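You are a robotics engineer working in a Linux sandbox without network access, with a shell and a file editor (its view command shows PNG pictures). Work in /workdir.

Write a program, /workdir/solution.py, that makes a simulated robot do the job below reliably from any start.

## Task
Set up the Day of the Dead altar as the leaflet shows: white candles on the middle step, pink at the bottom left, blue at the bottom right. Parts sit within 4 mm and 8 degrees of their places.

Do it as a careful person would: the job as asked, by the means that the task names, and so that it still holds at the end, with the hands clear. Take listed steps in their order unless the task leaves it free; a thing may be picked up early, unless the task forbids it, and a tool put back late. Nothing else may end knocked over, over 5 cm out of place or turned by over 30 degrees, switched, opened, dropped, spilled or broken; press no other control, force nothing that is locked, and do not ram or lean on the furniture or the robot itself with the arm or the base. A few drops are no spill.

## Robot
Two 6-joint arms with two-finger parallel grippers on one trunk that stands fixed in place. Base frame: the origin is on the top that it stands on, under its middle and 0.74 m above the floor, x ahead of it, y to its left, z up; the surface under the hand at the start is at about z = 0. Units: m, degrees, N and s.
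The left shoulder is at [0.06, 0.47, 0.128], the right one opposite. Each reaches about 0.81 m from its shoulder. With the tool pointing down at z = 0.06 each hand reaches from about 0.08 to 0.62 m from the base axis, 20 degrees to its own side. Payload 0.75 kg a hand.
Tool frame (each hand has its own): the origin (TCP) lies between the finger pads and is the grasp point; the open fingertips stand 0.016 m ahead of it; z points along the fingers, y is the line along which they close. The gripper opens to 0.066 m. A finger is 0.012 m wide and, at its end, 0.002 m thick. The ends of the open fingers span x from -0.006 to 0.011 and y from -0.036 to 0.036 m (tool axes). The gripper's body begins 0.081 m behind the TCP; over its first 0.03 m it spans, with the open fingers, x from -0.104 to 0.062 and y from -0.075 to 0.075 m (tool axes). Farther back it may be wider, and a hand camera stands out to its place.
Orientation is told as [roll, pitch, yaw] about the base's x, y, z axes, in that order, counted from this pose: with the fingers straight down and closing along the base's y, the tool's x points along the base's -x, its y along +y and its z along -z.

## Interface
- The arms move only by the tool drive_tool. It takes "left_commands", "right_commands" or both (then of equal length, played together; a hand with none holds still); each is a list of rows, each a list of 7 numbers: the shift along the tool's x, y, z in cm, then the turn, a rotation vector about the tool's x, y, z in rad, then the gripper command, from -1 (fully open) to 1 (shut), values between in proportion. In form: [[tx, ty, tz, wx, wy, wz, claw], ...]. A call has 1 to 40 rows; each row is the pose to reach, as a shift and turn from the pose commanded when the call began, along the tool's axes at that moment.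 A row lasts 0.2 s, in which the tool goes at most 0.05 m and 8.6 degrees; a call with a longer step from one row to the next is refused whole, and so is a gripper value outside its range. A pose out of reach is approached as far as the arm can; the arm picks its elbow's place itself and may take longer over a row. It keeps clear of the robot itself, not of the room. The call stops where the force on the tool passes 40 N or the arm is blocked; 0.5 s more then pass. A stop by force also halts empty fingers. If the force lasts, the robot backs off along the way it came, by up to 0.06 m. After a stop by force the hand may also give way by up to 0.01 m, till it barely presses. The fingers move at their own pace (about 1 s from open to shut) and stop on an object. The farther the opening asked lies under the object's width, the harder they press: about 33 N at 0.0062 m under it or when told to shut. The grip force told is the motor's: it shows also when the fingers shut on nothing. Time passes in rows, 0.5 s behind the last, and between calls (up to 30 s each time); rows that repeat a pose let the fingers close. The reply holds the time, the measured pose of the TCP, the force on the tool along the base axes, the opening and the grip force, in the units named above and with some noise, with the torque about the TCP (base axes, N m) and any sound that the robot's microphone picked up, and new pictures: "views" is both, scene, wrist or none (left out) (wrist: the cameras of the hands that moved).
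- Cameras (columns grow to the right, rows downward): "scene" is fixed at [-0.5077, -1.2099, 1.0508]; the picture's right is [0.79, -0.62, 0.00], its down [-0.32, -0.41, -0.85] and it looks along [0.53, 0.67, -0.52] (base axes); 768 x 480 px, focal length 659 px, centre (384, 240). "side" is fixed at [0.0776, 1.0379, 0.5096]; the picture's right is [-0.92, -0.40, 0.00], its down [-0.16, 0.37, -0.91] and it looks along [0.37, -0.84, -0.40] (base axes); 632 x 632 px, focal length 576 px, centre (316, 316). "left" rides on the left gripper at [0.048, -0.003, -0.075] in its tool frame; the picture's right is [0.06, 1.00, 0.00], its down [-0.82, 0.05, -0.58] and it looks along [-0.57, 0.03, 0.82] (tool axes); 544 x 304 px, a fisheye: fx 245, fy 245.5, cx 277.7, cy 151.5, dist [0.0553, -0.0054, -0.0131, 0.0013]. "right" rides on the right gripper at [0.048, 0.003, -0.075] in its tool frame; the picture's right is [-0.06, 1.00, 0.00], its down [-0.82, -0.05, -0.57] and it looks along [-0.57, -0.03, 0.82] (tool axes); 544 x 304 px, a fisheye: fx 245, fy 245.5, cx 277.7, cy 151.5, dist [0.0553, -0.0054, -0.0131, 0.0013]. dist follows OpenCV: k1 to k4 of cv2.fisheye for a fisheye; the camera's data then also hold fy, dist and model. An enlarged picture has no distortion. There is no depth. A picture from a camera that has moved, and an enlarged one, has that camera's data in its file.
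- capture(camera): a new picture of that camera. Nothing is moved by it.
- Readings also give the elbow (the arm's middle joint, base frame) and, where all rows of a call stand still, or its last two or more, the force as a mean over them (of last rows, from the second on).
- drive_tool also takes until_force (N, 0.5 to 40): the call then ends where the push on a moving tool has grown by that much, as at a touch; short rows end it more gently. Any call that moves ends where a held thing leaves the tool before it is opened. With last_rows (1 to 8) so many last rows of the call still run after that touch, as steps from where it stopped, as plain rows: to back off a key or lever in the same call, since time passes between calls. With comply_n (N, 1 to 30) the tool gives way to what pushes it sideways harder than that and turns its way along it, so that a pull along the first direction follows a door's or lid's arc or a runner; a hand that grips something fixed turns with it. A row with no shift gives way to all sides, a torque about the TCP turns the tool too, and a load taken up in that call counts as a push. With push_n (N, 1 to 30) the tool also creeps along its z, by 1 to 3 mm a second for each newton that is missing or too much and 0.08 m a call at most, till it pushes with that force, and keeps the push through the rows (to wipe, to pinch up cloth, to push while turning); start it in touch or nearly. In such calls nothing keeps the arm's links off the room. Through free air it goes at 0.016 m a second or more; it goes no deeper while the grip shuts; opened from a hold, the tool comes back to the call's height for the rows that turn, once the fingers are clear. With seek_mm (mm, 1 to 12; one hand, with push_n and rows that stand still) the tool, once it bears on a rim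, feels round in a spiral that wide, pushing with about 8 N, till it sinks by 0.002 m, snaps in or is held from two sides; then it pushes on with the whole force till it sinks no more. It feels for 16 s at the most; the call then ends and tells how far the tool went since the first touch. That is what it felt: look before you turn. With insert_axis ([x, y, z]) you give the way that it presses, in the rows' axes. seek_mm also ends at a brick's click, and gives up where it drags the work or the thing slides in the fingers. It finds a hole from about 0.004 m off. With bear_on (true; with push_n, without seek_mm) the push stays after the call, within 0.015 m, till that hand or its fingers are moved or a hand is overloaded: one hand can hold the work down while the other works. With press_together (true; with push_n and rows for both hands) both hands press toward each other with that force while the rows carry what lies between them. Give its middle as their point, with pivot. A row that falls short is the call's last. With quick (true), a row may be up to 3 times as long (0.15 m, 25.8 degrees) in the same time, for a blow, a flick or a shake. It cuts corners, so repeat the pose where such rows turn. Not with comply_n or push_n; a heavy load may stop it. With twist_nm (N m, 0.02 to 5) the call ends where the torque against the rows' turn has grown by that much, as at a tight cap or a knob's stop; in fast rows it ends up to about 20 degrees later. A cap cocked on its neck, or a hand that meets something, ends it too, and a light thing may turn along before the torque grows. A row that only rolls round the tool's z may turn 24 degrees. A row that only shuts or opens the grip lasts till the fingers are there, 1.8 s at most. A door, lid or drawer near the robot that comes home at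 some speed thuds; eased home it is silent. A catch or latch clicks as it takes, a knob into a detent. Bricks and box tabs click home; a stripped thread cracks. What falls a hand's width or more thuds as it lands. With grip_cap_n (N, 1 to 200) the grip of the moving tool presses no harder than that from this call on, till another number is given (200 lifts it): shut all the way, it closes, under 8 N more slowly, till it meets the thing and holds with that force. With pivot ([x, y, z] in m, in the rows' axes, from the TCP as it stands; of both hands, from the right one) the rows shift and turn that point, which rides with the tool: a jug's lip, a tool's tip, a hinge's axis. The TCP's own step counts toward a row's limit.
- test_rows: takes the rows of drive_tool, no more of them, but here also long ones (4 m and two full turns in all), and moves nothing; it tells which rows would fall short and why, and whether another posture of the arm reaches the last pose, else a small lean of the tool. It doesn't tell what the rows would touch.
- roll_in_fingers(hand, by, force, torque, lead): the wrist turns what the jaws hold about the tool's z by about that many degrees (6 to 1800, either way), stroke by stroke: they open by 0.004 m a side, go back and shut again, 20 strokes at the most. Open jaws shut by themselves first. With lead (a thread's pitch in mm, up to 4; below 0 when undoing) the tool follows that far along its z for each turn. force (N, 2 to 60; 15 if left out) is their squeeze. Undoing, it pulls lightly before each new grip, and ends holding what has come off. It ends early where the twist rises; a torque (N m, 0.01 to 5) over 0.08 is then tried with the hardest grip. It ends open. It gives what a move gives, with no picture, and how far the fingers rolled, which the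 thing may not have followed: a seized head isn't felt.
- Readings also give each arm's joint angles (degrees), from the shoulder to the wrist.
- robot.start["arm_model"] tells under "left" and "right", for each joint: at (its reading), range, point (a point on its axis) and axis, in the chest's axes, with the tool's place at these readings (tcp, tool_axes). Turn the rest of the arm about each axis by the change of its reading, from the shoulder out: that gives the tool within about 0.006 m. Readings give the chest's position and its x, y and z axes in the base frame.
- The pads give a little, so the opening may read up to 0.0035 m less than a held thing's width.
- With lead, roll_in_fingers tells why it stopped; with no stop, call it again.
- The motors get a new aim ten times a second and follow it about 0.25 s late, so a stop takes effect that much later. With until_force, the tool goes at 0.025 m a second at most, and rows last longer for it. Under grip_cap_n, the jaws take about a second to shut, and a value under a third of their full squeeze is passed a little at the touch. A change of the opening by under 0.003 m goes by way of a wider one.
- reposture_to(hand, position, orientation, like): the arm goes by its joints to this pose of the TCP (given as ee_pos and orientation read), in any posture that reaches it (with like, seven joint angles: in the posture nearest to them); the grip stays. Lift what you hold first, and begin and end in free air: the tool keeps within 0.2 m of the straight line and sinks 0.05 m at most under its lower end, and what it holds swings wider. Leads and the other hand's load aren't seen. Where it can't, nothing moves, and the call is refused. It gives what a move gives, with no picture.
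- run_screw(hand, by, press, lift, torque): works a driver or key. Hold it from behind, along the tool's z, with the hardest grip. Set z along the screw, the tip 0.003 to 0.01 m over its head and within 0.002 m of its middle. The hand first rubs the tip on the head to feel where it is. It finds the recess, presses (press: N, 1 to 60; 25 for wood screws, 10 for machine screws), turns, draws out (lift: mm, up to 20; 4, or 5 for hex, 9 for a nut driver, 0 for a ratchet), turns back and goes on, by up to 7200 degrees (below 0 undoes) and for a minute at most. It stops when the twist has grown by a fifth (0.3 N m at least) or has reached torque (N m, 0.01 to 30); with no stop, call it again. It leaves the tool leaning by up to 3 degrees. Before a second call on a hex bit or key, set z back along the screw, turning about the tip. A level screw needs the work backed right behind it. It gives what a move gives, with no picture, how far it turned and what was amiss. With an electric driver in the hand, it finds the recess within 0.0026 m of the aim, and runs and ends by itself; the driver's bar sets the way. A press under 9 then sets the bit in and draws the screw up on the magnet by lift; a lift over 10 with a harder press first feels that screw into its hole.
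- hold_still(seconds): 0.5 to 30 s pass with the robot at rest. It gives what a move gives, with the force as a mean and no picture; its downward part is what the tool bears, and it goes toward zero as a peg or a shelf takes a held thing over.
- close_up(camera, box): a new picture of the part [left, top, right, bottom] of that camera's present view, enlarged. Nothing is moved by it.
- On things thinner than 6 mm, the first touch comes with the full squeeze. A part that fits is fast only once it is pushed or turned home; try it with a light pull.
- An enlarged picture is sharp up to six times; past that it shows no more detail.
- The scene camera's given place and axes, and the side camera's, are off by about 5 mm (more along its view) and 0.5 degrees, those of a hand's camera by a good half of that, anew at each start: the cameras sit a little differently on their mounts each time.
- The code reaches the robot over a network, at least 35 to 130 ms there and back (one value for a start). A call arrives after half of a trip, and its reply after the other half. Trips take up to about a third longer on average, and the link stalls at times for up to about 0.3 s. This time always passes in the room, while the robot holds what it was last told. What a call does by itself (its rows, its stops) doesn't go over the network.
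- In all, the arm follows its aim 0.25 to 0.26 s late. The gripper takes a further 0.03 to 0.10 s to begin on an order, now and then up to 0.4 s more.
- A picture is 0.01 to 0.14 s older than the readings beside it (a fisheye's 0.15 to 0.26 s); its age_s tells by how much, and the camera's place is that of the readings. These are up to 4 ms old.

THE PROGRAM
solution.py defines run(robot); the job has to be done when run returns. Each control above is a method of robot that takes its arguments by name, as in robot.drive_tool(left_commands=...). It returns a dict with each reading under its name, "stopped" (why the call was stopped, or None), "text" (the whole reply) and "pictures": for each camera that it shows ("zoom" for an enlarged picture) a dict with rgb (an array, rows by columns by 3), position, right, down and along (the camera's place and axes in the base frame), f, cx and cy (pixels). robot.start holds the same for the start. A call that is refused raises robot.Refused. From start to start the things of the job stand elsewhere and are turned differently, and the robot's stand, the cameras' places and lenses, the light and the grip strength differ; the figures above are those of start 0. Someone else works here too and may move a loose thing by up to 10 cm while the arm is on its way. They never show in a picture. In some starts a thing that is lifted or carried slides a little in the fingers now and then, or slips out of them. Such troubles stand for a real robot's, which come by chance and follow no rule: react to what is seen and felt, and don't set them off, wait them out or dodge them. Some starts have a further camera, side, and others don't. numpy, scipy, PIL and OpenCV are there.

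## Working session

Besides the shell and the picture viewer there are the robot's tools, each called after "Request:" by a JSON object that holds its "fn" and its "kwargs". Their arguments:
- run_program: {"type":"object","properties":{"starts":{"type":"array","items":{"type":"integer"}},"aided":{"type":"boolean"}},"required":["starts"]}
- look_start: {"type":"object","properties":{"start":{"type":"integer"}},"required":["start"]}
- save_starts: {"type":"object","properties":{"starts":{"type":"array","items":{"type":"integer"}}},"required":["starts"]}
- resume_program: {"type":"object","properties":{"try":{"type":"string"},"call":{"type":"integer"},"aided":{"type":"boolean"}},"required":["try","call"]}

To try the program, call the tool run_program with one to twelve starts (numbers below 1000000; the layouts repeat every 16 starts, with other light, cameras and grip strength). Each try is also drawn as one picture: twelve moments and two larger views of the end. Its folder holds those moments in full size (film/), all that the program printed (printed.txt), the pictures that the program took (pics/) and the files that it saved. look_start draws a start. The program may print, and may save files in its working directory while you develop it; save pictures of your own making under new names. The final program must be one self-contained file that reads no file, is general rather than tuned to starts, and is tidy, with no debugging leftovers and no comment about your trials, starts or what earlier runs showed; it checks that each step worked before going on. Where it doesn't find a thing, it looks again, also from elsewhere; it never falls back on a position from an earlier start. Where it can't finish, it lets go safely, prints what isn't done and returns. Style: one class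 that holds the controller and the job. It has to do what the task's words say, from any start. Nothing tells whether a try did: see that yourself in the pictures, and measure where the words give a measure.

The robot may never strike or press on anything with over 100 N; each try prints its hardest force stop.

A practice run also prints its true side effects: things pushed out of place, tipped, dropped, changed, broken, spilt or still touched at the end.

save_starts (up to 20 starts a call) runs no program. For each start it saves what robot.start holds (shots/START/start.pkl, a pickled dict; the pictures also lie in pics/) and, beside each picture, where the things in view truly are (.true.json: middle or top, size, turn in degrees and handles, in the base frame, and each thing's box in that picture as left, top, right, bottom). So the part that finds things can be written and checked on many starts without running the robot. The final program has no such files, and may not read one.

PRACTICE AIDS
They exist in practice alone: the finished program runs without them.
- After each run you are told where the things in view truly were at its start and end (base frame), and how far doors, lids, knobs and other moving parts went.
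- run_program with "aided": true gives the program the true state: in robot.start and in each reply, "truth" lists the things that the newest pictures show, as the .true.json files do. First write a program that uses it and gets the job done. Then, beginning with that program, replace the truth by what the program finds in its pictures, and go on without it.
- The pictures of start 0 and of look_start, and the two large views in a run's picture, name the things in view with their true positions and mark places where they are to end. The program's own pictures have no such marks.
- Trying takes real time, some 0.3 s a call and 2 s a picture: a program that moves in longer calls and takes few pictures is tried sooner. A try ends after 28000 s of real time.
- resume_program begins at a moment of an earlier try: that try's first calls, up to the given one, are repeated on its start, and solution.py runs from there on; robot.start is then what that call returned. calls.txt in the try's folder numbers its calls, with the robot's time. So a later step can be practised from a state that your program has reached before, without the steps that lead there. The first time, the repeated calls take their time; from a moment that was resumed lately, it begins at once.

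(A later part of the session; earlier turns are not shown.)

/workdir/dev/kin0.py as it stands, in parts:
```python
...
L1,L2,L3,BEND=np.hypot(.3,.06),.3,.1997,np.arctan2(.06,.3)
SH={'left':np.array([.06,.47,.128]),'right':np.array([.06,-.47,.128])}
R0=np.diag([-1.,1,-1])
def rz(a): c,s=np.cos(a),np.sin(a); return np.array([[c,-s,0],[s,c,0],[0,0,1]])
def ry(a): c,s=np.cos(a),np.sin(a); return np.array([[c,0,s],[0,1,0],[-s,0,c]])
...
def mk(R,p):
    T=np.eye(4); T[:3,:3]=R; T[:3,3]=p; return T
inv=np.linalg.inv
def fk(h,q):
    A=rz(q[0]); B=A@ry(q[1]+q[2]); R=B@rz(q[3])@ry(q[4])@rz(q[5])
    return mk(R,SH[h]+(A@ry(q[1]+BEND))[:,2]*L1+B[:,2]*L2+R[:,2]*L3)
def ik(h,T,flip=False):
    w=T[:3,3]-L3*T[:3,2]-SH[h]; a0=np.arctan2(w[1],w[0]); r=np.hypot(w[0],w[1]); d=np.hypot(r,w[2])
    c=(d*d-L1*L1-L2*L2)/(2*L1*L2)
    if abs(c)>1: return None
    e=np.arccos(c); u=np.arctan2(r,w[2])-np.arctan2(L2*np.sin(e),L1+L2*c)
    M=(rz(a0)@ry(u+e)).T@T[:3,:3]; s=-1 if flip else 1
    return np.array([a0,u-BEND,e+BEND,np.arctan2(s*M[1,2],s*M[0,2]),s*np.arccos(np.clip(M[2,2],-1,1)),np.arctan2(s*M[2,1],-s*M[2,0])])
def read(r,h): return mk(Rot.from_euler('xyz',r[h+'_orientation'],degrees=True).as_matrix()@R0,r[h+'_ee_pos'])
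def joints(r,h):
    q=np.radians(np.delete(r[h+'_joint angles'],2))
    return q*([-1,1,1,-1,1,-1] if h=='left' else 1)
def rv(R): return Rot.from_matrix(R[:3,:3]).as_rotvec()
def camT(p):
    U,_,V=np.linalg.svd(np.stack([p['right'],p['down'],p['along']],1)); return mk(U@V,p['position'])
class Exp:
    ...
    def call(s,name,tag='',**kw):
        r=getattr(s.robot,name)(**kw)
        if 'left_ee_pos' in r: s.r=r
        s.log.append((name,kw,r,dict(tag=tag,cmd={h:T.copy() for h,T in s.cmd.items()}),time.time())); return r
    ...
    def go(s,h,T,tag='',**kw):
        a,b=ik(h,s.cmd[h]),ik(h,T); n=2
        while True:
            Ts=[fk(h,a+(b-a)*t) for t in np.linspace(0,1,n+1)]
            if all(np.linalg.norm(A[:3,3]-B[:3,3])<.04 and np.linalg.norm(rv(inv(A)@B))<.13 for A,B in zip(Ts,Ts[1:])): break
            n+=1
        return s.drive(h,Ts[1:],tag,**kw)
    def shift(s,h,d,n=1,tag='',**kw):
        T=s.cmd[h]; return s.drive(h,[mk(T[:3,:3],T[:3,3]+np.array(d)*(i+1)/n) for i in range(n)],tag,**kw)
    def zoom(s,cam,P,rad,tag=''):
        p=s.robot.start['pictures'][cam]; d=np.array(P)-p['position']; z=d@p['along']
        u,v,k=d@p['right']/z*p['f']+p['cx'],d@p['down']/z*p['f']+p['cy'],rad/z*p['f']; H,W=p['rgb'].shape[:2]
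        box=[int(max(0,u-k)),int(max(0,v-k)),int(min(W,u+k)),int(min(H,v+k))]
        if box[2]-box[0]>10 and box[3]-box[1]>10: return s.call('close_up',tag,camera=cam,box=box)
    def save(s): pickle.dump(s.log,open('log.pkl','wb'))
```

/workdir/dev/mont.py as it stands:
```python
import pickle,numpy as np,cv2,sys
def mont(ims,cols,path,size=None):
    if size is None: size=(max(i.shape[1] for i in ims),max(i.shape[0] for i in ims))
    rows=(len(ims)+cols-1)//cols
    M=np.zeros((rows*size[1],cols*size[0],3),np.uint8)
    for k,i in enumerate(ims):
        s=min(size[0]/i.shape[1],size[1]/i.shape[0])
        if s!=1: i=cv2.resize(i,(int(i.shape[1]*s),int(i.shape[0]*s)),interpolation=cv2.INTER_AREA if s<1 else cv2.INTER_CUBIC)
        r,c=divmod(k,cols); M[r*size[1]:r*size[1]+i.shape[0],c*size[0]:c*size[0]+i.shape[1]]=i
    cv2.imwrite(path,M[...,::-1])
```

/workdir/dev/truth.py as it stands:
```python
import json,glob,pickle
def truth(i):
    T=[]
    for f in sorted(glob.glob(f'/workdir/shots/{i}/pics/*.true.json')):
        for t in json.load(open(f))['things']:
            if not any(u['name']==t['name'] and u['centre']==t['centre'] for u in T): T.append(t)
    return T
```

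```bash
cd /workdir/dev; cat > v0.py <<'E'
from kin0 import *
from mont import mont
from scipy.optimize import least_squares
np.set_printoptions(precision=2,suppress=True,linewidth=200)
def tw(d): return mk(Rot.from_rotvec(d[3:]).as_matrix(),d[:3])
def ap(T,X): return X@np.swapaxes(T[...,:3,:3],-1,-2)+T[...,None,:3,3]
def proj(p,c):
    if p.get('model')=='fisheye':
        r=np.hypot(c[...,0],c[...,1])+1e-12; t=np.arctan2(r,c[...,2]); t2=t*t; k=p['dist']
        s=t*(1+t2*(k[0]+t2*(k[1]+t2*(k[2]+t2*k[3]))))/r
    else: s=1/np.maximum(c[...,2],1e-4)
    return np.stack([c[...,0]*s*p['f']+p['cx']-.5,c[...,1]*s*p.get('fy',p['f'])+p['cy']-.5],-1)
def samp(im,uv):
    sh=uv.shape[:-1]; u=uv.reshape(-1,sh[-1],2).astype('f4')
    return cv2.remap(im,u[...,0],u[...,1],cv2.INTER_LINEAR,borderMode=cv2.BORDER_CONSTANT).reshape(sh+im.shape[2:])
NAMES='w,d1,d2,d3,h1,h2,h3,ax,ay,cx,vx,vy,mx,my,bx,by,ra,rv,rc,rr,rp,cw,cl'.split(',')
S0=np.array([170,100,190,275,31,63,95,260,120,230,222,70,145,95,50,135,6,21,22.5,34,28,7,9])*1e-3
def altar(s):
    w,d1,d2,d3,h1,h2,h3,ax,ay,cx,vx,vy,mx,my,bx,by,ra,rv_,rc,rr,rp,cw,cl=s
    X,N,K=[],[],[]
    for x,y,z,r,n in [(ax,ay,h3,ra,12),(ax,-ay,h3,ra,12),(vx,vy,h3,rv_,32),(vx,-vy,h3,rv_,32),(mx,my,h2,rc,32),(mx,-my,h2,rc,32),(mx,0,h2,rr,40),(bx,by,h1,rc,32),(bx,-by,h1,rc,32),(bx,0,h1,rp,40)]:
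        a=np.arange(n)*2*np.pi/n; d=np.c_[np.cos(a),np.sin(a),0*a]; X.append([x,y,z]+r*d); N.append(-d); K+=[0 if n==12 else 1]*n
    def line(a,b,nn,n,k):
        X.append(np.array(a)+np.outer((np.arange(n)+.5)/n,np.subtract(b,a))); N.append(np.tile(nn,(n,1))); K.extend([k]*n)
    for g in(1,-1):
        line((cx+g*cw,-cl*.7,h3),(cx+g*cw,cl*.7,h3),(-g,0,0),4,0); line((cx-cw*.7,g*cl,h3),(cx+cw*.7,g*cl,h3),(0,-g,0),3,0)
        for a,b,h in((0,d1,h1),(d1,d2,h2),(d2,d3,h3)): line((a,g*w,h),(b,g*w,h),(0,g,0),14,2)
    line((d3,-w,h3),(d3,w,h3),(1,0,0),40,2)
    for a,h in((0,h1),(d1,h2),(d2,h3)): line((a,-w,h),(a,w,h),(-1,0,0),40,3)
    return np.vstack(X),np.vstack(N).astype(float),np.array(K)
def hidden(s,X,eye):
    w,d1,d2,d3,h1,h2,h3=s[:7]; out=np.zeros(len(X),bool); D=eye-X
    for a,h in((d1,h2),(d2,h3)):
        t0=(np.array([a-.003,-w-.003,0])-X)/D; t1=(np.array([d3,w+.003,h+.003])-X)/D
        out|=(np.maximum(np.minimum(t0,t1).max(1),0)<np.maximum(t0,t1).min(1))&(X[:,2]<h-.01)
    return out
def normals(p,T,X,N):
    Ti=inv(T); uv=proj(p,ap(Ti,X)); t=proj(p,ap(Ti,X+1e-4*np.cross(N,[0,0,1])))-uv; o=proj(p,ap(Ti,X+1e-4*N))-uv
    n=np.c_[t[:,1],-t[:,0]]; n/=np.linalg.norm(n,axis=1)[:,None]; n*=np.sign((n*o).sum(1))[:,None]; return uv,n
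def measure(p,T,s,k):
    X,N,K=altar(s); uv,n=normals(p,T,X,N); g=p['rgb'].astype('f4')@np.float32([.35,.25,.4]); H,W=g.shape
    o=np.arange(-k-2,k+2.01,.5); t=np.c_[-n[:,1],n[:,0]]
    pr=np.mean([samp(g,uv[:,None]+n[:,None]*o[:,None]+t[:,None]*j) for j in(-1,0,1)],0)
    G=(pr[:,:-4]+pr[:,1:-3]-pr[:,3:-1]-pr[:,4:]); j=G[:,1:-1].argmax(1)+1; i=np.arange(len(X))
    a,b,c=G[i,j-1],G[i,j],G[i,j+1]; off=o[2:-2][j]+.25*(a-c)/np.minimum(a-2*b+c,-1e-6)
    lo=pr[i,np.minimum(j+7,len(o)-1)]; hi=pr[i,np.maximum(j-3,0)]
    ok=(b>12)&(b>=a)&(b>=c)&(uv>k+3).all(1)&(uv<[W-k-4,H-k-4]).all(1)&~hidden(s,X,T[:3,3])&(hi>100)&((lo>50)|(K==0))
    return np.flatnonzero(ok),(uv+n*off[:,None])[ok],n[ok]
def coarse(p,T,s,sg):
    rng=np.random.default_rng(0); X,N,K=altar(s); m=((K==1)|(K==2))&~hidden(s,X,T[:3,3]); X,N=X[m][::2],N[m][::2]
    g=np.log(np.maximum(p['rgb'].astype('f4')@np.float32([.2,0,.8]),60)); n=normals(p,T,X,N)[1]; Xc=ap(inv(T),X)
    dark=cv2.dilate((p['rgb'].max(2)<60).astype('u1'),np.ones((9,9)))>0
    D=rng.normal(size=(6000,6))*sg
    for it,bl in enumerate([4,4,3,3,2,2,1.5,1.5]):
        b=cv2.GaussianBlur(g,(0,0),bl); G=np.dstack(np.gradient(b)[::-1])*bl; G/=np.linalg.norm(G,axis=2)[...,None]+.03; G[dark]=0
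        c=Xc@np.swapaxes(Rot.from_rotvec(D[:,3:]).as_matrix(),1,2)+D[:,None,:3]
        sc=-(samp(G.astype('f4'),proj(p,c))*n).sum((1,2))-.1*((D/sg)**2).sum(1); best=D[np.argsort(-sc)[:30]]
        D=np.r_[best,np.repeat(best,40,0)+rng.normal(size=(1200,6))*[.004,.004,.004,.02,.02,.02]*.75**it]
    return T@inv(tw(best[0]))
def fit(p,T,s,ks=(6,3,2,2)):
    X=altar(s)[0]
    for k in ks:
        i,uv,n=measure(p,T,s,k)
        r=least_squares(lambda d:((proj(p,ap(inv(T@tw(d)),X[i]))-uv)*n).sum(1),np.zeros(6),loss='cauchy',f_scale=.25*k,x_scale=.01); T=T@tw(r.x)
    return T,(i,uv,n),r
def draw(p,T,s,m=None,z=1):
    im=cv2.resize(p['rgb'],None,fx=z,fy=z,interpolation=cv2.INTER_CUBIC)
    for u in (proj(p,ap(inv(T),altar(s)[0]))+.5)*z:
        if abs(u).max()<9999: cv2.circle(im,(int(u[0]),int(u[1])),1,(255,0,0),-1)
    if m:
        for u in (m[1]+.5)*z: cv2.circle(im,(int(u[0]),int(u[1])),1,(0,255,0),-1)
    return im
E
cat > a4.py <<'E'
from v0 import *
L=pickle.load(open('../runs/004_start1/log.pkl','rb'))
A=mk(np.eye(3),[.1278,.0224,0]); out=[]; ims=[]
for i,(n,kw,r,m,_) in enumerate(L):
    if 'left_ee_pos' in r: last=r
    if n in('capture','close_up') and m['tag'] in('view','wz','altar'):
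        p=list(r['pictures'].values())[0]; T0=inv(A)@camT(p)
        T=coarse(p,T0,S0,np.array([.006]*3+[.05]*3)) if m['tag']=='view' else T if m['tag']=='wz' else coarse(p,T0,S0,np.array([.004]*3+[.01]*3))
        T,me,res=fit(p,T,S0); D=inv(T0)@T
        print(kw['camera'],m['tag'],len(me[0]),(abs(res.fun)<.5).sum(),D[:3,3]*1000,np.degrees(rv(D)))
        out.append(dict(cam=kw['camera'],tag=m['tag'],p=p,T=T,me=me,r=last,cmd=m['cmd'],H=res.jac.T@res.jac)); ims.append(draw(p,T,S0,me,2))
pickle.dump(out,open('/tmp/fit1.pkl','wb'))
mont(ims[:6],3,'/tmp/a.png',(660,560))
E
time python3 a4.py
```

```text
scene altar 522 389 [2.68 2.28 7.83] [ 0.29 -0.56 -0.08]
side altar 538 452 [ 4.78 -1.57 -4.33] [0.08 0.16 0.1 ]
left view 329 244 [-0.47 -4.83 -3.37] [-3.9  -1.67  3.86]
left wz 351 211 [-1.08 -4.79 -3.76] [-3.85 -1.64  3.91]
left view 348 250 [ 1.58  9.17 -3.23] [0.06 1.67 4.37]
left view 296 228 [ 0.03 -0.19 -3.14] [-4.28 -0.84  3.45]
left view 387 309 [ 0.91  0.97 -1.93] [-1.94  1.16  4.69]
left view 356 278 [-2.38 -7.94 -3.68] [-4.62 -1.12  2.64]
left view 413 334 [ 1.19  2.47 -1.42] [ 0.34 -0.02  5.65]
left view 370 267 [-0.08  9.82 -0.02] [3.08 1.28 3.47]
left view 355 260 [ 2.9  10.01 -0.99] [ 3.68 -0.5   3.57]
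left view 272 203 [ 6.89 -5.15 -5.37] [-1.64 -4.68 -0.24]
left view 414 285 [10.61  9.13 -2.13] [ 3.8  -2.26  0.94]
left view 399 293 [ 1.87  4.35 -0.78] [2.6  0.25 4.36]
left wz 404 283 [ 1.21  4.95 -0.92] [2.71 0.28 4.47]
left view 322 218 [-0.17 -7.71 -2.21] [-4.23 -1.32  3.27]
left view 331 280 [ 0.29 -2.81 -0.27] [-1.08 -0.09  5.69]
left view 316 199 [ 6.68 -9.62 -5.95] [-3.66 -4.09  0.41]
left view 508 425 [ 8.52 -4.6  -0.25] [-1.29  1.92  3.97]
left view 409 315 [ 2.1   5.78 -1.45] [1.22 1.72 4.08]
left view 312 249 [11.55 -3.18  0.82] [-0.79 -5.34  0.61]
left view 430 306 [10.17 12.31 -6.07] [ 3.04 -0.2   4.1 ]
left view 349 256 [-0.13 -2.46 -1.28] [-3.9  -0.25  3.04]
left view 356 265 [11.75  8.82 -3.93] [ 3.91 -2.1   2.33]
left view 321 204 [ 6.61 -8.16 -8.15] [-3.21 -4.22  0.07]
left wz 322 178 [ 5.66 -7.18 -8.28] [-3.02 -4.03  0.14]
left view 344 256 [ 7.38 13.71 -2.24] [ 2.57 -0.4   5.03]
left view 508 409 [ 1.9   7.17 -2.67] [-0.06  1.39  5.22]
left view 349 234 [ 8.7  -8.41 -5.25] [-2.81 -4.9   0.35]
left view 386 304 [ 8.15  6.51 -1.7 ] [ 3.32 -2.95  2.98]
left view 388 313 [14.    4.95 -3.52] [ 3.11 -3.87  0.29]
left view 335 255 [ 1.81 -0.6  -2.2 ] [-3.68 -1.02  4.1 ]
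left view 397 334 [ 1.78  4.57 -1.36] [1.84 1.52 4.24]
left view 371 278 [-1.42 -2.33 -1.1 ] [-3.28  0.26  4.26]
left view 384 309 [ 5.03 -5.94 -1.4 ] [0.53 1.7  4.6 ]
right view 373 315 [1.7  0.85 7.06] [-0.24 -0.51 -2.72]
right wz 333 240 [0.92 1.17 6.54] [-0.14 -0.39 -2.64]
right view 442 339 [-4.67 -0.04  3.47] [ 1.54  2.33 -0.23]
right view 333 286 [ 3.48 -0.86  7.33] [-1.96 -0.59 -1.46]
right view 289 210 [2.3  2.69 6.32] [ 0.35 -1.2  -2.16]
right view 414 295 [-4.74  4.3   5.02] [ 2.35  1.25 -0.75]
right view 351 270 [-0.5   3.65  6.54] [ 2.22  0.39 -1.38]
right view 359 243 [4.01 1.42 6.28] [-0.14 -1.7  -1.62]
right view 424 349 [-5.75  0.92  8.5 ] [ 0.29  2.13 -2.17]
right view 444 375 [-0.45  0.86  7.45] [ 2.18  1.48 -1.38]
right view 417 329 [3.24 1.49 6.08] [-0.91 -1.48 -0.75]
right view 395 305 [-2.61  4.6   4.65] [ 1.85 -0.26 -1.52]
right wz 320 197 [-3.28  3.02  4.24] [ 1.67 -0.2  -1.3 ]
right view 298 247 [3.91 1.22 6.  ] [-0.33 -1.64 -2.  ]
right view 423 340 [-2.04  1.36  8.14] [ 2.49  1.66 -0.25]
right view 399 324 [-1.04  2.66  5.7 ] [ 1.52 -0.22 -2.32]
right view 390 309 [ 3.55 -2.72  5.66] [-1.91  0.22 -1.54]
right view 364 278 [ 4.74 -2.98  5.66] [-1.92  0.17 -1.47]
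right view 257 161 [-0.76 -2.56 -0.44] [-0.54  2.48  0.66]
right view 375 279 [-6.28 -2.89  4.66] [ 0.3   2.72 -1.24]
right view 442 383 [ 0.95 -4.8   6.98] [ 1.02 -0.88 -2.63]
right view 330 244 [ 2.29 -2.31  6.76] [ 2.    0.79 -2.1 ]
right view 436 353 [ 3.   -2.73  9.72] [-1.99 -0.29 -1.43]
right wz 371 259 [ 1.28 -4.08  9.17] [-2.13 -0.07 -1.47]
right view 395 297 [ 1.8  -3.89  7.61] [-1.18 -0.68 -2.37]
right view 305 195 [ 4.85 -0.04  5.38] [-0.55 -1.58 -1.88]
right view 454 389 [ 0.47 -0.45  8.89] [ 1.79  2.76 -0.33]
right view 401 278 [-0.15 -5.49  7.49] [-1.78  0.87 -1.76]
right view 456 353 [2.24 2.49 5.81] [ 0.99 -1.58 -1.44]
right view 337 232 [ 4.27 -0.22  6.56] [-0.61 -1.56 -1.62]
right view 346 265 [-0.42  3.87  4.97] [ 1.69 -1.07 -1.34]
right view 334 274 [ 2.95 -0.43  6.28] [-0.32 -0.79 -2.74]
right view 374 243 [ 0.43 -6.07  2.29] [-1.46  2.12 -0.12]
real	0m16.105s
user	0m14.424s
sys	0m1.783s
```

```bash
cd /workdir/dev; cat > a5.py <<'E'
from v0 import *
O=pickle.load(open('/tmp/fit1.pkl','rb'))
# shape refinement
s=S0.copy()
for it in range(3):
    Hs=np.eye(len(s))*1e4; gs=np.zeros(len(s)); Hs[0,0]=Hs[15,15]=Hs[8,8]=1e12 if 0 else 1e4; Hs[15,15]=1e14
    for o in O:
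        o['T'],o['me'],r=fit(o['p'],o['T'],s,(2,)); i,uv,n=o['me']; o['H']=r.jac.T@r.jac
        f=lambda d:((proj(o['p'],ap(inv(o['T']@tw(d[:6])),altar(s+d[6:])[0][i]))-uv)*n).sum(1)
        e=f(np.zeros(6+len(s))); J=np.stack([(f(d)-e)/1e-6 for d in np.eye(6+len(s))*1e-6],1); w=1/(1+(e/.5)**2)
        H=J.T@(J*w[:,None]); g=J.T@(w*e); K=H[6:,:6]@inv(H[:6,:6]); Hs+=H[6:,6:]-K@H[:6,6:]; gs+=g[6:]-K@g[:6]
    if it<2: s=s-np.linalg.solve(Hs,gs); print(dict(zip(NAMES,(s*1000).round(2).tolist())))
pickle.dump(O,open('/tmp/fit2.pkl','wb'))
E
python3 a5.py
cat > a6.py <<'E'
from v0 import *
O=pickle.load(open('/tmp/fit2.pkl','rb'))
for h in SH:
    V=[o for o in O if o['cam']==h and o['tag']=='view']
    Ms=[inv(read(o['r'],h))@camT(o['p']) for o in V]; M=mk(Rot.from_matrix([m[:3,:3] for m in Ms]).mean().as_matrix(),np.mean([m[:3,3] for m in Ms],0))
    print(h,'mount',M[:3,3]*1000,np.degrees(rv(M)),np.std([m[:3,3]*1000 for m in Ms],0),np.std([np.degrees(rv(inv(M)@m)) for m in Ms],0))
    Q=np.array([ik(h,camT(o['p'])@inv(M)) for o in V]); QC=np.array([ik(h,o['cmd'][h]) for o in V]); QJ=np.array([joints(o['r'],h) for o in V])
    print('joint read',np.degrees(Q-QJ).mean(0),np.degrees(Q-QJ).std(0))
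    def feat(q):
        u=np.sin(q[1]+BEND); f=np.sin(q[1]+q[2]); A=rz(q[0]); B=A@ry(q[1]+q[2]); z=fk(h,q)[:3,2]; m=np.cross(z,[0,0,-1])
        t=m@A[:,1]
        return np.array([0,(u+.6*f+.15*t),(f+.25*t),m@B[:,2],m@(B@rz(q[3]))[:,1],0])
    F=np.array([feat(q) for q in Q])
    def model(x,k):
        q=Q[k]+x[:6]+x[15:21]*F[k]+x[21:27]*(Q[k]-Q.mean(0))+x[33:39]*(Q[k]-QC[k]-(Q-QC).mean(0))*50
        T=fk(h,q); A=rz(q[0]); T[:3,3]+=(A@ry(q[1]+BEND))[:,2]*x[39]+(A@ry(q[1]+q[2]))[:,2]*x[40]+T[:3,2]*x[41]
        S=mk(np.eye(3),SH[h]); T=S@tw(x[27:33])@inv(S)@T
        T[:3,:3]=Rot.from_rotvec(x[42:45]).as_matrix()@T[:3,:3]
        return inv(mk(rz(x[14]),[.1278+x[12],.0224+x[13],0]))@T@M@tw(x[6:12])
    def err(x):
        D=[inv(o['T'])@model(x,k) for k,o in enumerate(V)]; return np.array([np.r_[d[:3,3],rv(d)] for d in D])
    W=[np.linalg.cholesky(inv(inv(o['H'])+np.diag([1e-4]*3+[5e-4]*3)**2)).T for o in V]
    for name,use in dict(offs=[],flex=[(15,21)],gain=[(21,27)],base=[(27,33)],world=[(42,45)],flexbase=[(15,21),(27,33)],flexgain=[(15,27)],flexback=[(15,21),(33,39)],flexlen=[(15,21),(39,42)],flexworld=[(15,21),(42,45)],all=[(15,45)]).items():
        sg=np.r_[[.1]*6,[.003]*3,[.005]*3,.01,.01,.0001,[1e-7]*30]
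        for a,b in use: sg[a:b]=.03
        r=least_squares(lambda y:np.r_[np.concatenate([w@e for w,e in zip(W,err(y*sg))]),y],np.zeros(45)); x=r.x*sg; E=err(x)
        print(name,round(r.cost),E[:,:3].std(0)*1000,np.degrees(E[:,3:].std(0)),'off',np.degrees(x[:6]),[(np.degrees(x[a:b]) if a!=39 else x[a:b]*1000) for a,b in use],'m',x[6:9]*1000,'A',x[12:14]*1000)
E
python3 a6.py
```

```text
{'w': 170.19, 'd1': 99.97, 'd2': 189.9, 'd3': 275.53, 'h1': 30.91, 'h2': 62.93, 'h3': 95.16, 'ax': 260.19, 'ay': 120.01, 'cx': 230.16, 'vx': 222.16, 'vy': 69.99, 'mx': 145.0, 'my': 95.0, 'bx': 49.98, 'by': 135.0, 'ra': 5.38, 'rv': 20.3, 'rc': 22.47, 'rr': 33.46, 'rp': 28.31, 'cw': 5.99, 'cl': 8.12}
{'w': 170.23, 'd1': 99.98, 'd2': 189.91, 'd3': 275.64, 'h1': 30.91, 'h2': 62.93, 'h3': 95.17, 'ax': 260.19, 'ay': 119.99, 'cx': 230.2, 'vx': 222.18, 'vy': 70.0, 'mx': 144.99, 'my': 95.0, 'bx': 49.98, 'by': 135.0, 'ra': 5.24, 'rv': 20.24, 'rc': 22.46, 'rr': 33.38, 'rp': 28.39, 'cw': 5.93, 'cl': 8.01}
left mount [ 47.58  -2.87 -75.7 ] [-28.08 -26.45  83.69] [0.14 0.19 0.19] [0.05 0.05 0.04]
joint read [-0.03 -0.09  0.09  0.07 -0.04 -0.09] [0.05 0.04 0.05 0.05 0.07 0.06]
offs 75 [0.59 0.57 0.38] [0.1  0.1  0.05] off [-1.2   0.3  -0.02  4.28 -1.61  1.47] [] m [ 2.39  1.02 -3.83] A [8.24 0.81]
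flex 69 [0.56 0.56 0.39] [0.1  0.1  0.07] off [-1.2   0.32  0.25  4.29 -1.64  1.46] [array([-0.  , -0.  , -0.2 , -0.09, -0.14, -0.  ])] m [ 2.4   1.27 -4.23] A [8.25 0.93]
gain 60 [0.58 0.55 0.29] [0.1  0.09 0.06] off [-1.25  0.04  0.29  4.29 -1.67  1.42] [array([ 0.09, -0.03, -0.17, -0.01, -0.09, -0.  ])] m [ 2.42  0.9  -3.69] A [7.52 1.77]
base 37 [0.37 0.39 0.3 ] [0.07 0.05 0.04] off [-1.14 -0.11  0.16  4.14 -1.72  1.39] [array([-0.39, -0.03,  0.09,  0.44, -0.09, -0.1 ])] m [ 2.42  0.41 -3.13] A [0.75 0.06]
world 54 [0.46 0.45 0.34] [0.08 0.06 0.04] off [-1.26  0.19  0.03  4.13 -1.67  1.4 ] [array([ 0.21, -0.14,  0.02])] m [ 2.47  0.67 -3.38] A [7.61 0.57]
flexbase 35 [0.37 0.38 0.29] [0.07 0.05 0.04] off [-1.13 -0.02  0.43  4.14 -1.72  1.39] [array([-0.  , -0.04, -0.29, -0.02,  0.03,  0.  ]), array([-0.39, -0.02,  0.09,  0.43, -0.1 , -0.1 ])] m [ 2.41  0.44 -3.21] A [0.75 0.04]
flexgain 52 [0.5  0.53 0.28] [0.09 0.08 0.06] off [-1.21 -0.56  1.17  4.3  -1.64  1.45] [array([-0.  ,  0.8 , -0.89, -0.75, -0.13,  0.  ,  0.08, -0.81, -0.17, -0.68, -0.25, -0.  ])] m [ 2.46  0.94 -3.83] A [7.85 1.78]
flexback 61 [0.53 0.51 0.36] [0.09 0.09 0.06] off [-1.2   0.27  0.26  4.3  -1.63  1.46] [array([-0.  , -0.02, -0.14, -0.09, -0.28, -0.  ]), array([-0.  ,  0.02,  0.07,  0.03,  0.15, -0.01])] m [ 2.41  1.19 -4.17] A [8.19 1.23]
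flexlen 54 [0.61 0.51 0.3 ] [0.09 0.1  0.06] off [-1.21  0.01  0.65  4.3  -1.65  1.46] [array([-0.  ,  0.11, -0.41, -0.1 , -0.05,  0.  ]), array([-0.96,  0.6 , -4.51])] m [ 2.43 -1.16 -0.87] A [7.98 1.55]
flexworld 50 [0.43 0.43 0.35] [0.07 0.07 0.05] off [-1.27  0.05  0.21  4.16 -1.69  1.43] [array([-0.  ,  0.07, -0.05, -0.01, -0.11, -0.  ]), array([ 0.19, -0.11,  0.06])] m [ 2.48  0.75 -3.52] A [7.42 1.  ]
all 22 [0.35 0.35 0.25] [0.06 0.05 0.04] off [-1.23 -0.11  0.25  4.22 -1.73  1.5 ] [array([ 0.  ,  0.06, -0.02,  0.02, -0.1 ,  0.  , -0.05, -0.04, -0.07, -0.03, -0.07, -0.01, -0.35, -0.03,  0.07,  0.28, -0.23, -0.11, -0.03, -0.03, -0.04, -0.08,  0.02, -0.02, -0.02,  0.02, -0.15,
        0.02,  0.19,  0.2 ])] m [ 2.42 -1.21 -0.84] A [0.69 0.05]
right mount [ 47.69   3.07 -75.63] [-26.87 -28.58  90.21] [0.46 0.41 0.21] [0.06 0.06 0.05]
joint read [ 0.11 -0.15  0.2  -0.1  -0.13  0.17] [0.05 0.06 0.09 0.11 0.07 0.11]
offs 46 [0.5  0.41 0.29] [0.07 0.09 0.05] off [ 0.86  0.07  0.02 -2.72  0.3  -0.02] [] m [ 0.94 -0.36  3.32] A [ 0.41 -4.67]
flex 42 [0.48 0.42 0.28] [0.07 0.09 0.05] off [ 0.86  0.11  0.18 -2.71  0.31 -0.03] [array([ 0.  , -0.03, -0.15,  0.01, -0.03, -0.  ])] m [ 0.95 -0.31  3.26] A [ 0.41 -4.7 ]
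gain 41 [0.48 0.4  0.27] [0.06 0.08 0.05] off [ 0.87 -0.03  0.14 -2.72  0.29 -0.01] [array([ 0.03, -0.01, -0.05, -0.04,  0.  ,  0.01])] m [ 0.95 -0.43  3.38] A [ 0.15 -5.09]
base 31 [0.34 0.41 0.28] [0.06 0.05 0.04] off [ 0.79 -0.24  0.11 -2.67  0.25 -0.01] [array([-0.01,  0.24,  0.06, -0.32,  0.09,  0.07])] m [ 0.94 -0.72  3.63] A [ 0.02 -0.46]
world 37 [0.41 0.4  0.3 ] [0.06 0.07 0.04] off [ 0.85  0.02  0.03 -2.69  0.25  0.01] [array([-0.14,  0.01,  0.04])] m [ 0.9  -0.62  3.58] A [ 0.44 -4.6 ]
flexbase 28 [0.33 0.42 0.27] [0.06 0.06 0.03] off [ 0.78 -0.24  0.13 -2.67  0.3  -0.02] [array([ 0.  , -0.04, -0.06, -0.07, -0.12, -0.  ]), array([-0.01,  0.24,  0.04, -0.39,  0.12,  0.07])] m [ 0.93 -0.44  3.15] A [ 0.02 -0.47]
flexgain 38 [0.46 0.41 0.26] [0.07 0.08 0.05] off [ 0.84  0.26  0.06 -2.72  0.34 -0.03] [array([-0.  , -0.32,  0.09, -0.21, -0.2 , -0.  ,  0.06,  0.21, -0.11, -0.22, -0.13,  0.02])] m [ 0.95 -0.4   3.36] A [ 0.22 -5.22]
flexback 39 [0.47 0.42 0.28] [0.07 0.08 0.05] off [ 0.85  0.07  0.28 -2.71  0.31 -0.03] [array([ 0.  , -0.02, -0.23,  0.04, -0.02,  0.  ]), array([ 0.02,  0.01,  0.02, -0.02,  0.07, -0.07])] m [ 0.95 -0.35  3.32] A [ 0.41 -4.81]
flexlen 41 [0.47 0.42 0.27] [0.07 0.08 0.04] off [ 0.86  0.21  0.05 -2.71  0.31 -0.02] [array([-0.  , -0.08, -0.08,  0.02, -0.05, -0.  ]), array([ 0.06, -0.46,  2.78])] m [0.95 1.3  0.95] A [ 0.31 -4.82]
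flexworld 36 [0.41 0.4  0.3 ] [0.06 0.07 0.04] off [ 0.85 -0.04 -0.08 -2.68  0.27 -0.  ] [array([ 0.  ,  0.03,  0.14,  0.03, -0.07,  0.  ]), array([-0.14,  0.01,  0.02])] m [ 0.92 -0.65  3.61] A [ 0.32 -4.74]
all 23 [0.32 0.42 0.24] [0.06 0.05 0.03] off [ 0.78 -0.03 -0.02 -2.69  0.3  -0.05] [array([-0.  , -0.24,  0.1 ,  0.03, -0.27,  0.  , -0.02,  0.08, -0.09,  0.08, -0.11,  0.01, -0.01,  0.24,  0.03, -0.39,  0.09,  0.07,  0.01,  0.01,  0.01, -0.  ,  0.03, -0.02,  0.02, -0.01,  0.16,
        0.03,  0.06, -0.03])] m [0.97 1.19 0.88] A [ 0.02 -0.46]
```

```bash
cd /workdir/dev; cat > e2.py <<'E'
def run(robot):
    e=Exp(robot); print('t',time.time())
    try:
        S=robot.start['pictures']['side']['position']; one=S[0]<0
        C=np.array([.265,.02,.05] if one else [.38,.09,.05])
        e.go('left',fk('left',np.radians([40,-45,60,0,100,0]))); e.go('right',fk('right',np.radians([-40,-45,60,0,100,0])))
        e.zoom('scene',C,.24,'altar'); e.zoom('side',C,.22,'altar'); e.call('capture','full',camera='scene'); e.call('capture','full',camera='side')
        T=[(t['name'],t['centre'],max(t['size'])*.65) for t in robot.start['truth']]
        T+=[('plate',[.115,-.2,.01],.06),('tamal',[.19,.235,.01],.05)] if one else [('plate',[.18,-.12,.01],.06)]
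        for n,c,r in T:
            for cam in('side','scene'): e.zoom(cam,c,r,(n,c))
        p=np.array([.40,.42,S[2]-.1]); az=np.arctan2(*(p-S)[1::-1])
        for a in (0,np.pi/2):
            for c in (-1,1):
                e.claw['left']=c; e.go('left',mk(rz(az+a)@R0,p),'pose'); e.call('hold_still','settle',seconds=2)
                e.zoom('side',p+[0,0,.1],.15,'hand'); e.zoom('side',p+[0,0,.02],.06,'fing')
        e.claw['left']=-1; e.go('left',fk('left',np.radians([0,0,90,0,60,0]))); e.call('capture','arm',camera='side'); e.call('capture','arm',camera='scene')
        for h,sg in(('left',1),('right',-1)):
            e.go(h,mk(rz(-sg*1.)@ry(-.3)@R0,C+[-.03,.07*sg,.17]),'mid')
            for c in (-1,0,.5,1):
                e.claw[h]=c; e.shift(h,[0,0,0],tag='claw'); e.call('hold_still','settle',seconds=1); e.call('close_up','tips',camera=h,box=[176,40,376,200]); e.call('capture','tipsf',camera=h)
            for box in([0,0,544,304],[200,0,350,20],[200,-50,350,100]):
                try: r=e.call('close_up','box',camera=h,box=box); print(box,r['text'][:200],{k:v for k,v in r['pictures']['zoom'].items() if k in('f','cx','cy')})
                except robot.Refused as x: print(x)
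            e.go(h,fk(h,np.radians([0,-25,85,0,115,0])))
    finally: e.save()
    print('t',time.time())
E
cat kin0.py e2.py > ../solution.py
```

```text
(no output)
```

Request:
{"fn": "run_program", "kwargs": {"starts": [1,4], "aided": true}}

```text
start 1: the program ran to its end; ended at 62 s after 103 calls; force stops 0; side effects: none; picture: runs/005_start1/film.png
truly, at the start (base frame, m): wooden cross middle [0.377, -0.361, 0.084], turned -103.0 degrees; clay candlestick middle [0.108, 0.091, 0.022], turned 124.0 degrees; altar candle middle [0.32, -0.272, 0.052], turned -103.0 degrees; clay candlestick middle [0.22, 0.5, 0.022], turned -151.0 degrees; altar candle middle [0.298, -0.369, 0.052], turned -103.0 degrees; clay candlestick middle [0.193, 0.366, 0.022], turned 25.0 degrees; altar candle middle [0.287, -0.418, 0.052], turned -103.0 degrees; clay candlestick middle [0.131, 0.267, 0.022], turned -70.0 degrees; altar candle middle [0.309, -0.32, 0.052], turned -103.0 degrees; bud vase middle [0.041, 0.214, 0.029], turned -98.0 degrees; paper marigold middle [0.51, -0.081, 0.014], turned 84.0 degrees; bud vase middle [0.3, 0.456, 0.029], turned -33.0 degrees; paper marigold middle [0.197, -0.186, 0.027], turned 140.0 degrees; cane arch middle [0.412, 0.345, 0.117], turned -89.0 degrees; vine ring middle [0.309, 0.297, 0.008], turned 109.0 degrees; gourd bowl middle [0.179, -0.329, 0.021], turned 28.0 degrees
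truly, at the end (base frame, m): wooden cross middle [0.377, -0.361, 0.084], turned -103.0 degrees; clay candlestick middle [0.108, 0.091, 0.022], turned 124.0 degrees; altar candle middle [0.32, -0.272, 0.052], turned -103.0 degrees; clay candlestick middle [0.22, 0.5, 0.022], turned -151.0 degrees; altar candle middle [0.298, -0.369, 0.052], turned -103.0 degrees; clay candlestick middle [0.193, 0.366, 0.022], turned 25.0 degrees; altar candle middle [0.287, -0.418, 0.052], turned -103.0 degrees; clay candlestick middle [0.131, 0.267, 0.022], turned -70.0 degrees; altar candle middle [0.309, -0.32, 0.052], turned -103.0 degrees; bud vase middle [0.041, 0.214, 0.029], turned -98.0 degrees; paper marigold middle [0.51, -0.081, 0.014], turned 84.0 degrees; bud vase middle [0.3, 0.456, 0.029], turned -33.0 degrees; paper marigold middle [0.197, -0.186, 0.027], turned 140.0 degrees; cane arch middle [0.412, 0.345, 0.117], turned -89.0 degrees; vine ring middle [0.309, 0.297, 0.008], turned 109.0 degrees; gourd bowl middle [0.179, -0.329, 0.021], turned 28.0 degrees
t 1798037014.5593905
[0, 0, 544, 304] 0.52 times; it has an f, cx and cy of its own {'f': 126.8, 'cx': 271.8, 'cy': 271.8}
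[200, 0, 350, 20] 3.13 times; it has an f, cx and cy of its own {'f': 767.0, 'cx': 282.2, 'cy': 770.2}
-50 is not a number from 0 to 304
[0, 0, 544, 304] 0.52 times; it has an f, cx and cy of its own {'f': 126.8, 'cx': 271.8, 'cy': 271.8}
[200, 0, 350, 20] 3.13 times; it has an f, cx and cy of its own {'f': 767.0, 'cx': 282.2, 'cy': 770.2}
-50 is not a number from 0 to 304
t 1798037089.5537171

start 4: the program ran to its end; ended at 60 s after 101 calls; force stops 0; side effects: none; picture: runs/005_start4/film.png
truly, at the start (base frame, m): wooden cross middle [0.495, -0.205, 0.084], turned -90.0 degrees; clay candlestick middle [0.205, 0.113, 0.022], turned 23.0 degrees; altar candle middle [0.42, -0.129, 0.052], turned -90.0 degrees; clay candlestick middle [0.323, 0.311, 0.022], turned 143.0 degrees; altar candle middle [0.42, -0.23, 0.052], turned -90.0 degrees; clay candlestick middle [0.401, 0.477, 0.022], turned -180.0 degrees; altar candle middle [0.42, -0.28, 0.052], turned -90.0 degrees; clay candlestick middle [0.423, 0.613, 0.022], turned -80.0 degrees; altar candle middle [0.42, -0.18, 0.052], turned -90.0 degrees; bud vase middle [0.292, 0.506, 0.029], turned 89.0 degrees; paper marigold middle [0.446, -0.094, 0.032], turned -150.0 degrees; bud vase middle [0.189, 0.266, 0.029], turned -115.0 degrees; paper marigold middle [0.489, -0.397, 0.014], turned 54.0 degrees; cane arch middle [0.516, 0.443, 0.117], turned -94.0 degrees; vine ring middle [0.326, 0.605, 0.008], turned -36.0 degrees; gourd bowl middle [0.311, -0.339, 0.021], turned -114.0 degrees
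truly, at the end (base frame, m): wooden cross middle [0.495, -0.205, 0.084], turned -90.0 degrees; clay candlestick middle [0.205, 0.113, 0.022], turned 23.0 degrees; altar candle middle [0.42, -0.129, 0.052], turned -90.0 degrees; clay candlestick middle [0.323, 0.311, 0.022], turned 143.0 degrees; altar candle middle [0.42, -0.23, 0.052], turned -90.0 degrees; clay candlestick middle [0.401, 0.477, 0.022], turned -180.0 degrees; altar candle middle [0.42, -0.28, 0.052], turned -90.0 degrees; clay candlestick middle [0.423, 0.613, 0.022], turned -80.0 degrees; altar candle middle [0.42, -0.18, 0.052], turned -90.0 degrees; bud vase middle [0.292, 0.506, 0.029], turned 89.0 degrees; paper marigold middle [0.446, -0.094, 0.032], turned -150.0 degrees; bud vase middle [0.189, 0.266, 0.029], turned -115.0 degrees; paper marigold middle [0.489, -0.397, 0.014], turned 54.0 degrees; cane arch middle [0.516, 0.443, 0.117], turned -94.0 degrees; vine ring middle [0.326, 0.605, 0.008], turned -36.0 degrees; gourd bowl middle [0.311, -0.339, 0.021], turned -114.0 degrees
t 1798037014.1226788
[0, 0, 544, 304] 0.52 times; it has an f, cx and cy of its own {'f': 126.8, 'cx': 271.8, 'cy': 271.8}
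[200, 0, 350, 20] 3.13 times; it has an f, cx and cy of its own {'f': 767.0, 'cx': 282.2, 'cy': 770.2}
-50 is not a number from 0 to 304
[0, 0, 544, 304] 0.52 times; it has an f, cx and cy of its own {'f': 126.8, 'cx': 271.8, 'cy': 271.8}
[200, 0, 350, 20] 3.13 times; it has an f, cx and cy of its own {'f': 767.0, 'cx': 282.2, 'cy': 770.2}
-50 is not a number from 0 to 304
t 1798037084.6668086
```

```bash
cd /workdir; ls runs; grep -h '^t ' runs/00[56]*/printed.txt
```

```text
002_start1
003_start4
004_start1
005_start1
005_start4
t 1798037014.5593905
t 1798037089.5537171
t 1798037014.1226788
t 1798037084.6668086
```

```bash
cd /workdir/dev; sed -i 's/^S0=.*/S0=np.array([170,100,190,275,31,63,95,260,120,230,222,70,145,95,50,135,5.3,20.3,22.5,33.5,28.4,6,8])*1e-3/' v0.py
cat > g0.py <<'E'
from v0 import *
from truth import truth
def load(run,A0):
    L=pickle.load(open(f'../runs/{run}/log.pkl','rb')); A=mk(np.eye(3),A0); cams={}; pics=[]
    for n,kw,r,m,_ in L[1:]:
        if 'left_ee_pos' in r: last=r
        if r.get('pictures'):
            p=list(r['pictures'].values())[0]; pics.append((m['tag'],kw['camera'],p,last))
            if m['tag']=='altar':
                T0=inv(A)@camT(p); T,me,res=fit(p,coarse(p,T0,S0,np.array([.015]*3+[.01]*3)),S0); cams[kw['camera']]=A@T
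                #print(run,kw['camera'],(abs(res.fun)<.5).sum(),(A@T)[:3,3]*1000-p['position']*1000)
    return cams,pics
def rect(p,T,o,ex,ey,xr,yr,k,grid=10):
    xs,ys=np.meshgrid(xr[0]+(np.arange(int((xr[1]-xr[0])*k))+.5)/k,yr[1]-(np.arange(int((yr[1]-yr[0])*k))+.5)/k)
    X=np.array(o)+(xs[...,None]*ex+ys[...,None]*ey)/1000
    im=samp(p['rgb'],proj(p,ap(inv(T),X))); im=(255*(im/255.)**.65).astype('u1'); g=im.copy()
    for x in range(-(-xr[0]//grid)*grid,xr[1],grid):
        u=int((x-xr[0])*k); g[:,u]=(255,255,0); cv2.putText(im,str(x),(u+1,10),0,.35,(255,255,255)); cv2.putText(g,str(x),(u+1,10),0,.35,(255,255,255))
    for y in range((yr[0]//grid+1)*grid,yr[1],grid):
        v=int((yr[1]-y)*k); g[v]=(255,255,0); cv2.putText(im,str(y),(0,v-1),0,.35,(255,255,255)); cv2.putText(g,str(y),(0,v-1),0,.35,(255,255,255))
    return cv2.addWeighted(im,.65,g,.35,0)
def side(p,T,c,xr,yr,k,grid=10):
    d=np.array(c)-T[:3,3]; ex=np.cross(d,[0,0,1]); ex/=np.linalg.norm(ex); print('elev',np.degrees(np.arcsin(-d[2]/np.linalg.norm(d))).round(1))
    return rect(p,T,[c[0],c[1],0],ex,np.array([0,0,1.]),xr,yr,k,grid)
E
cat > a7.py <<'E'
from g0 import *
cams,pics=load('005_start4',[.245,.1,0])
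for c in cams: print(cams[c][:3,3]*1000-[p for t,k,p,_ in pics if k==c][0]['position']*1000)
ims=[]
for t,c,p,_ in pics:
    if c=='side' and isinstance(t,tuple) and t[1][1] in(.613,.506,.605): ims.append(side(p,cams[c],t[1],(-40,40),(-20,75),7))
for t,c,p,_ in pics:
    if c=='scene' and isinstance(t,tuple) and t[1][1] in(.613,.506,.605): ims.append(side(p,cams[c],t[1],(-40,40),(-20,75),7))
mont(ims,3,'/tmp/a.png')
E
python3 a7.py
```

```text
[ 15.47 -19.04   2.92]
[ 10.4  -14.53   2.91]
elev 32.5
elev 29.7
elev 35.0
elev 69.4
elev 75.0
elev 74.4
```

View /tmp/a.png

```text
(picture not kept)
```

```bash
cd /workdir/dev; cat > a7.py <<'E'
from g0 import *
cams,pics=load('005_start4',[.2325,.119,0])
ims=[]
for t,c,p,_ in pics:
    if c=='side' and isinstance(t,tuple) and t[1][1] in(.477,.506): ims.append(side(p,cams[c],t[1],(-35,35),(-15,70),7))
    if c=='side' and isinstance(t,tuple) and t[0] in('gourd bowl','plate'): ims.append(side(p,cams[c],t[1],(-55,55),(-30,70),4.5))
cams,pics=load('005_start1',[.1278,.0224,0])
for t,c,p,_ in pics:
    if c=='side' and isinstance(t,tuple) and t[1][1] in(-.32,): ims.append(side(p,cams[c],t[1],(-35,35),(20,105),7))
    if c=='scene' and isinstance(t,tuple) and t[0] in('gourd bowl','plate'): ims.append(rect(p,cams[c],t[1][:2]+[.042 if t[0]!='plate' else .018],np.array([0,-1,0]),np.array([1,0,0]),(-55,55),(-60,60),4.5))
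    if c=='scene' and isinstance(t,tuple) and t[1][1]==-.081: ims.append(rect(p,cams[c],t[1],np.array([0,-1,0]),np.array([np.cos(.17),0,np.sin(.17)]),(-55,55),(-60,70),4.5))
mont(ims,4,'/tmp/a.png')
E
python3 a7.py
```

```text
elev 27.2
elev 28.9
elev 13.9
elev 16.7
elev 18.7
```

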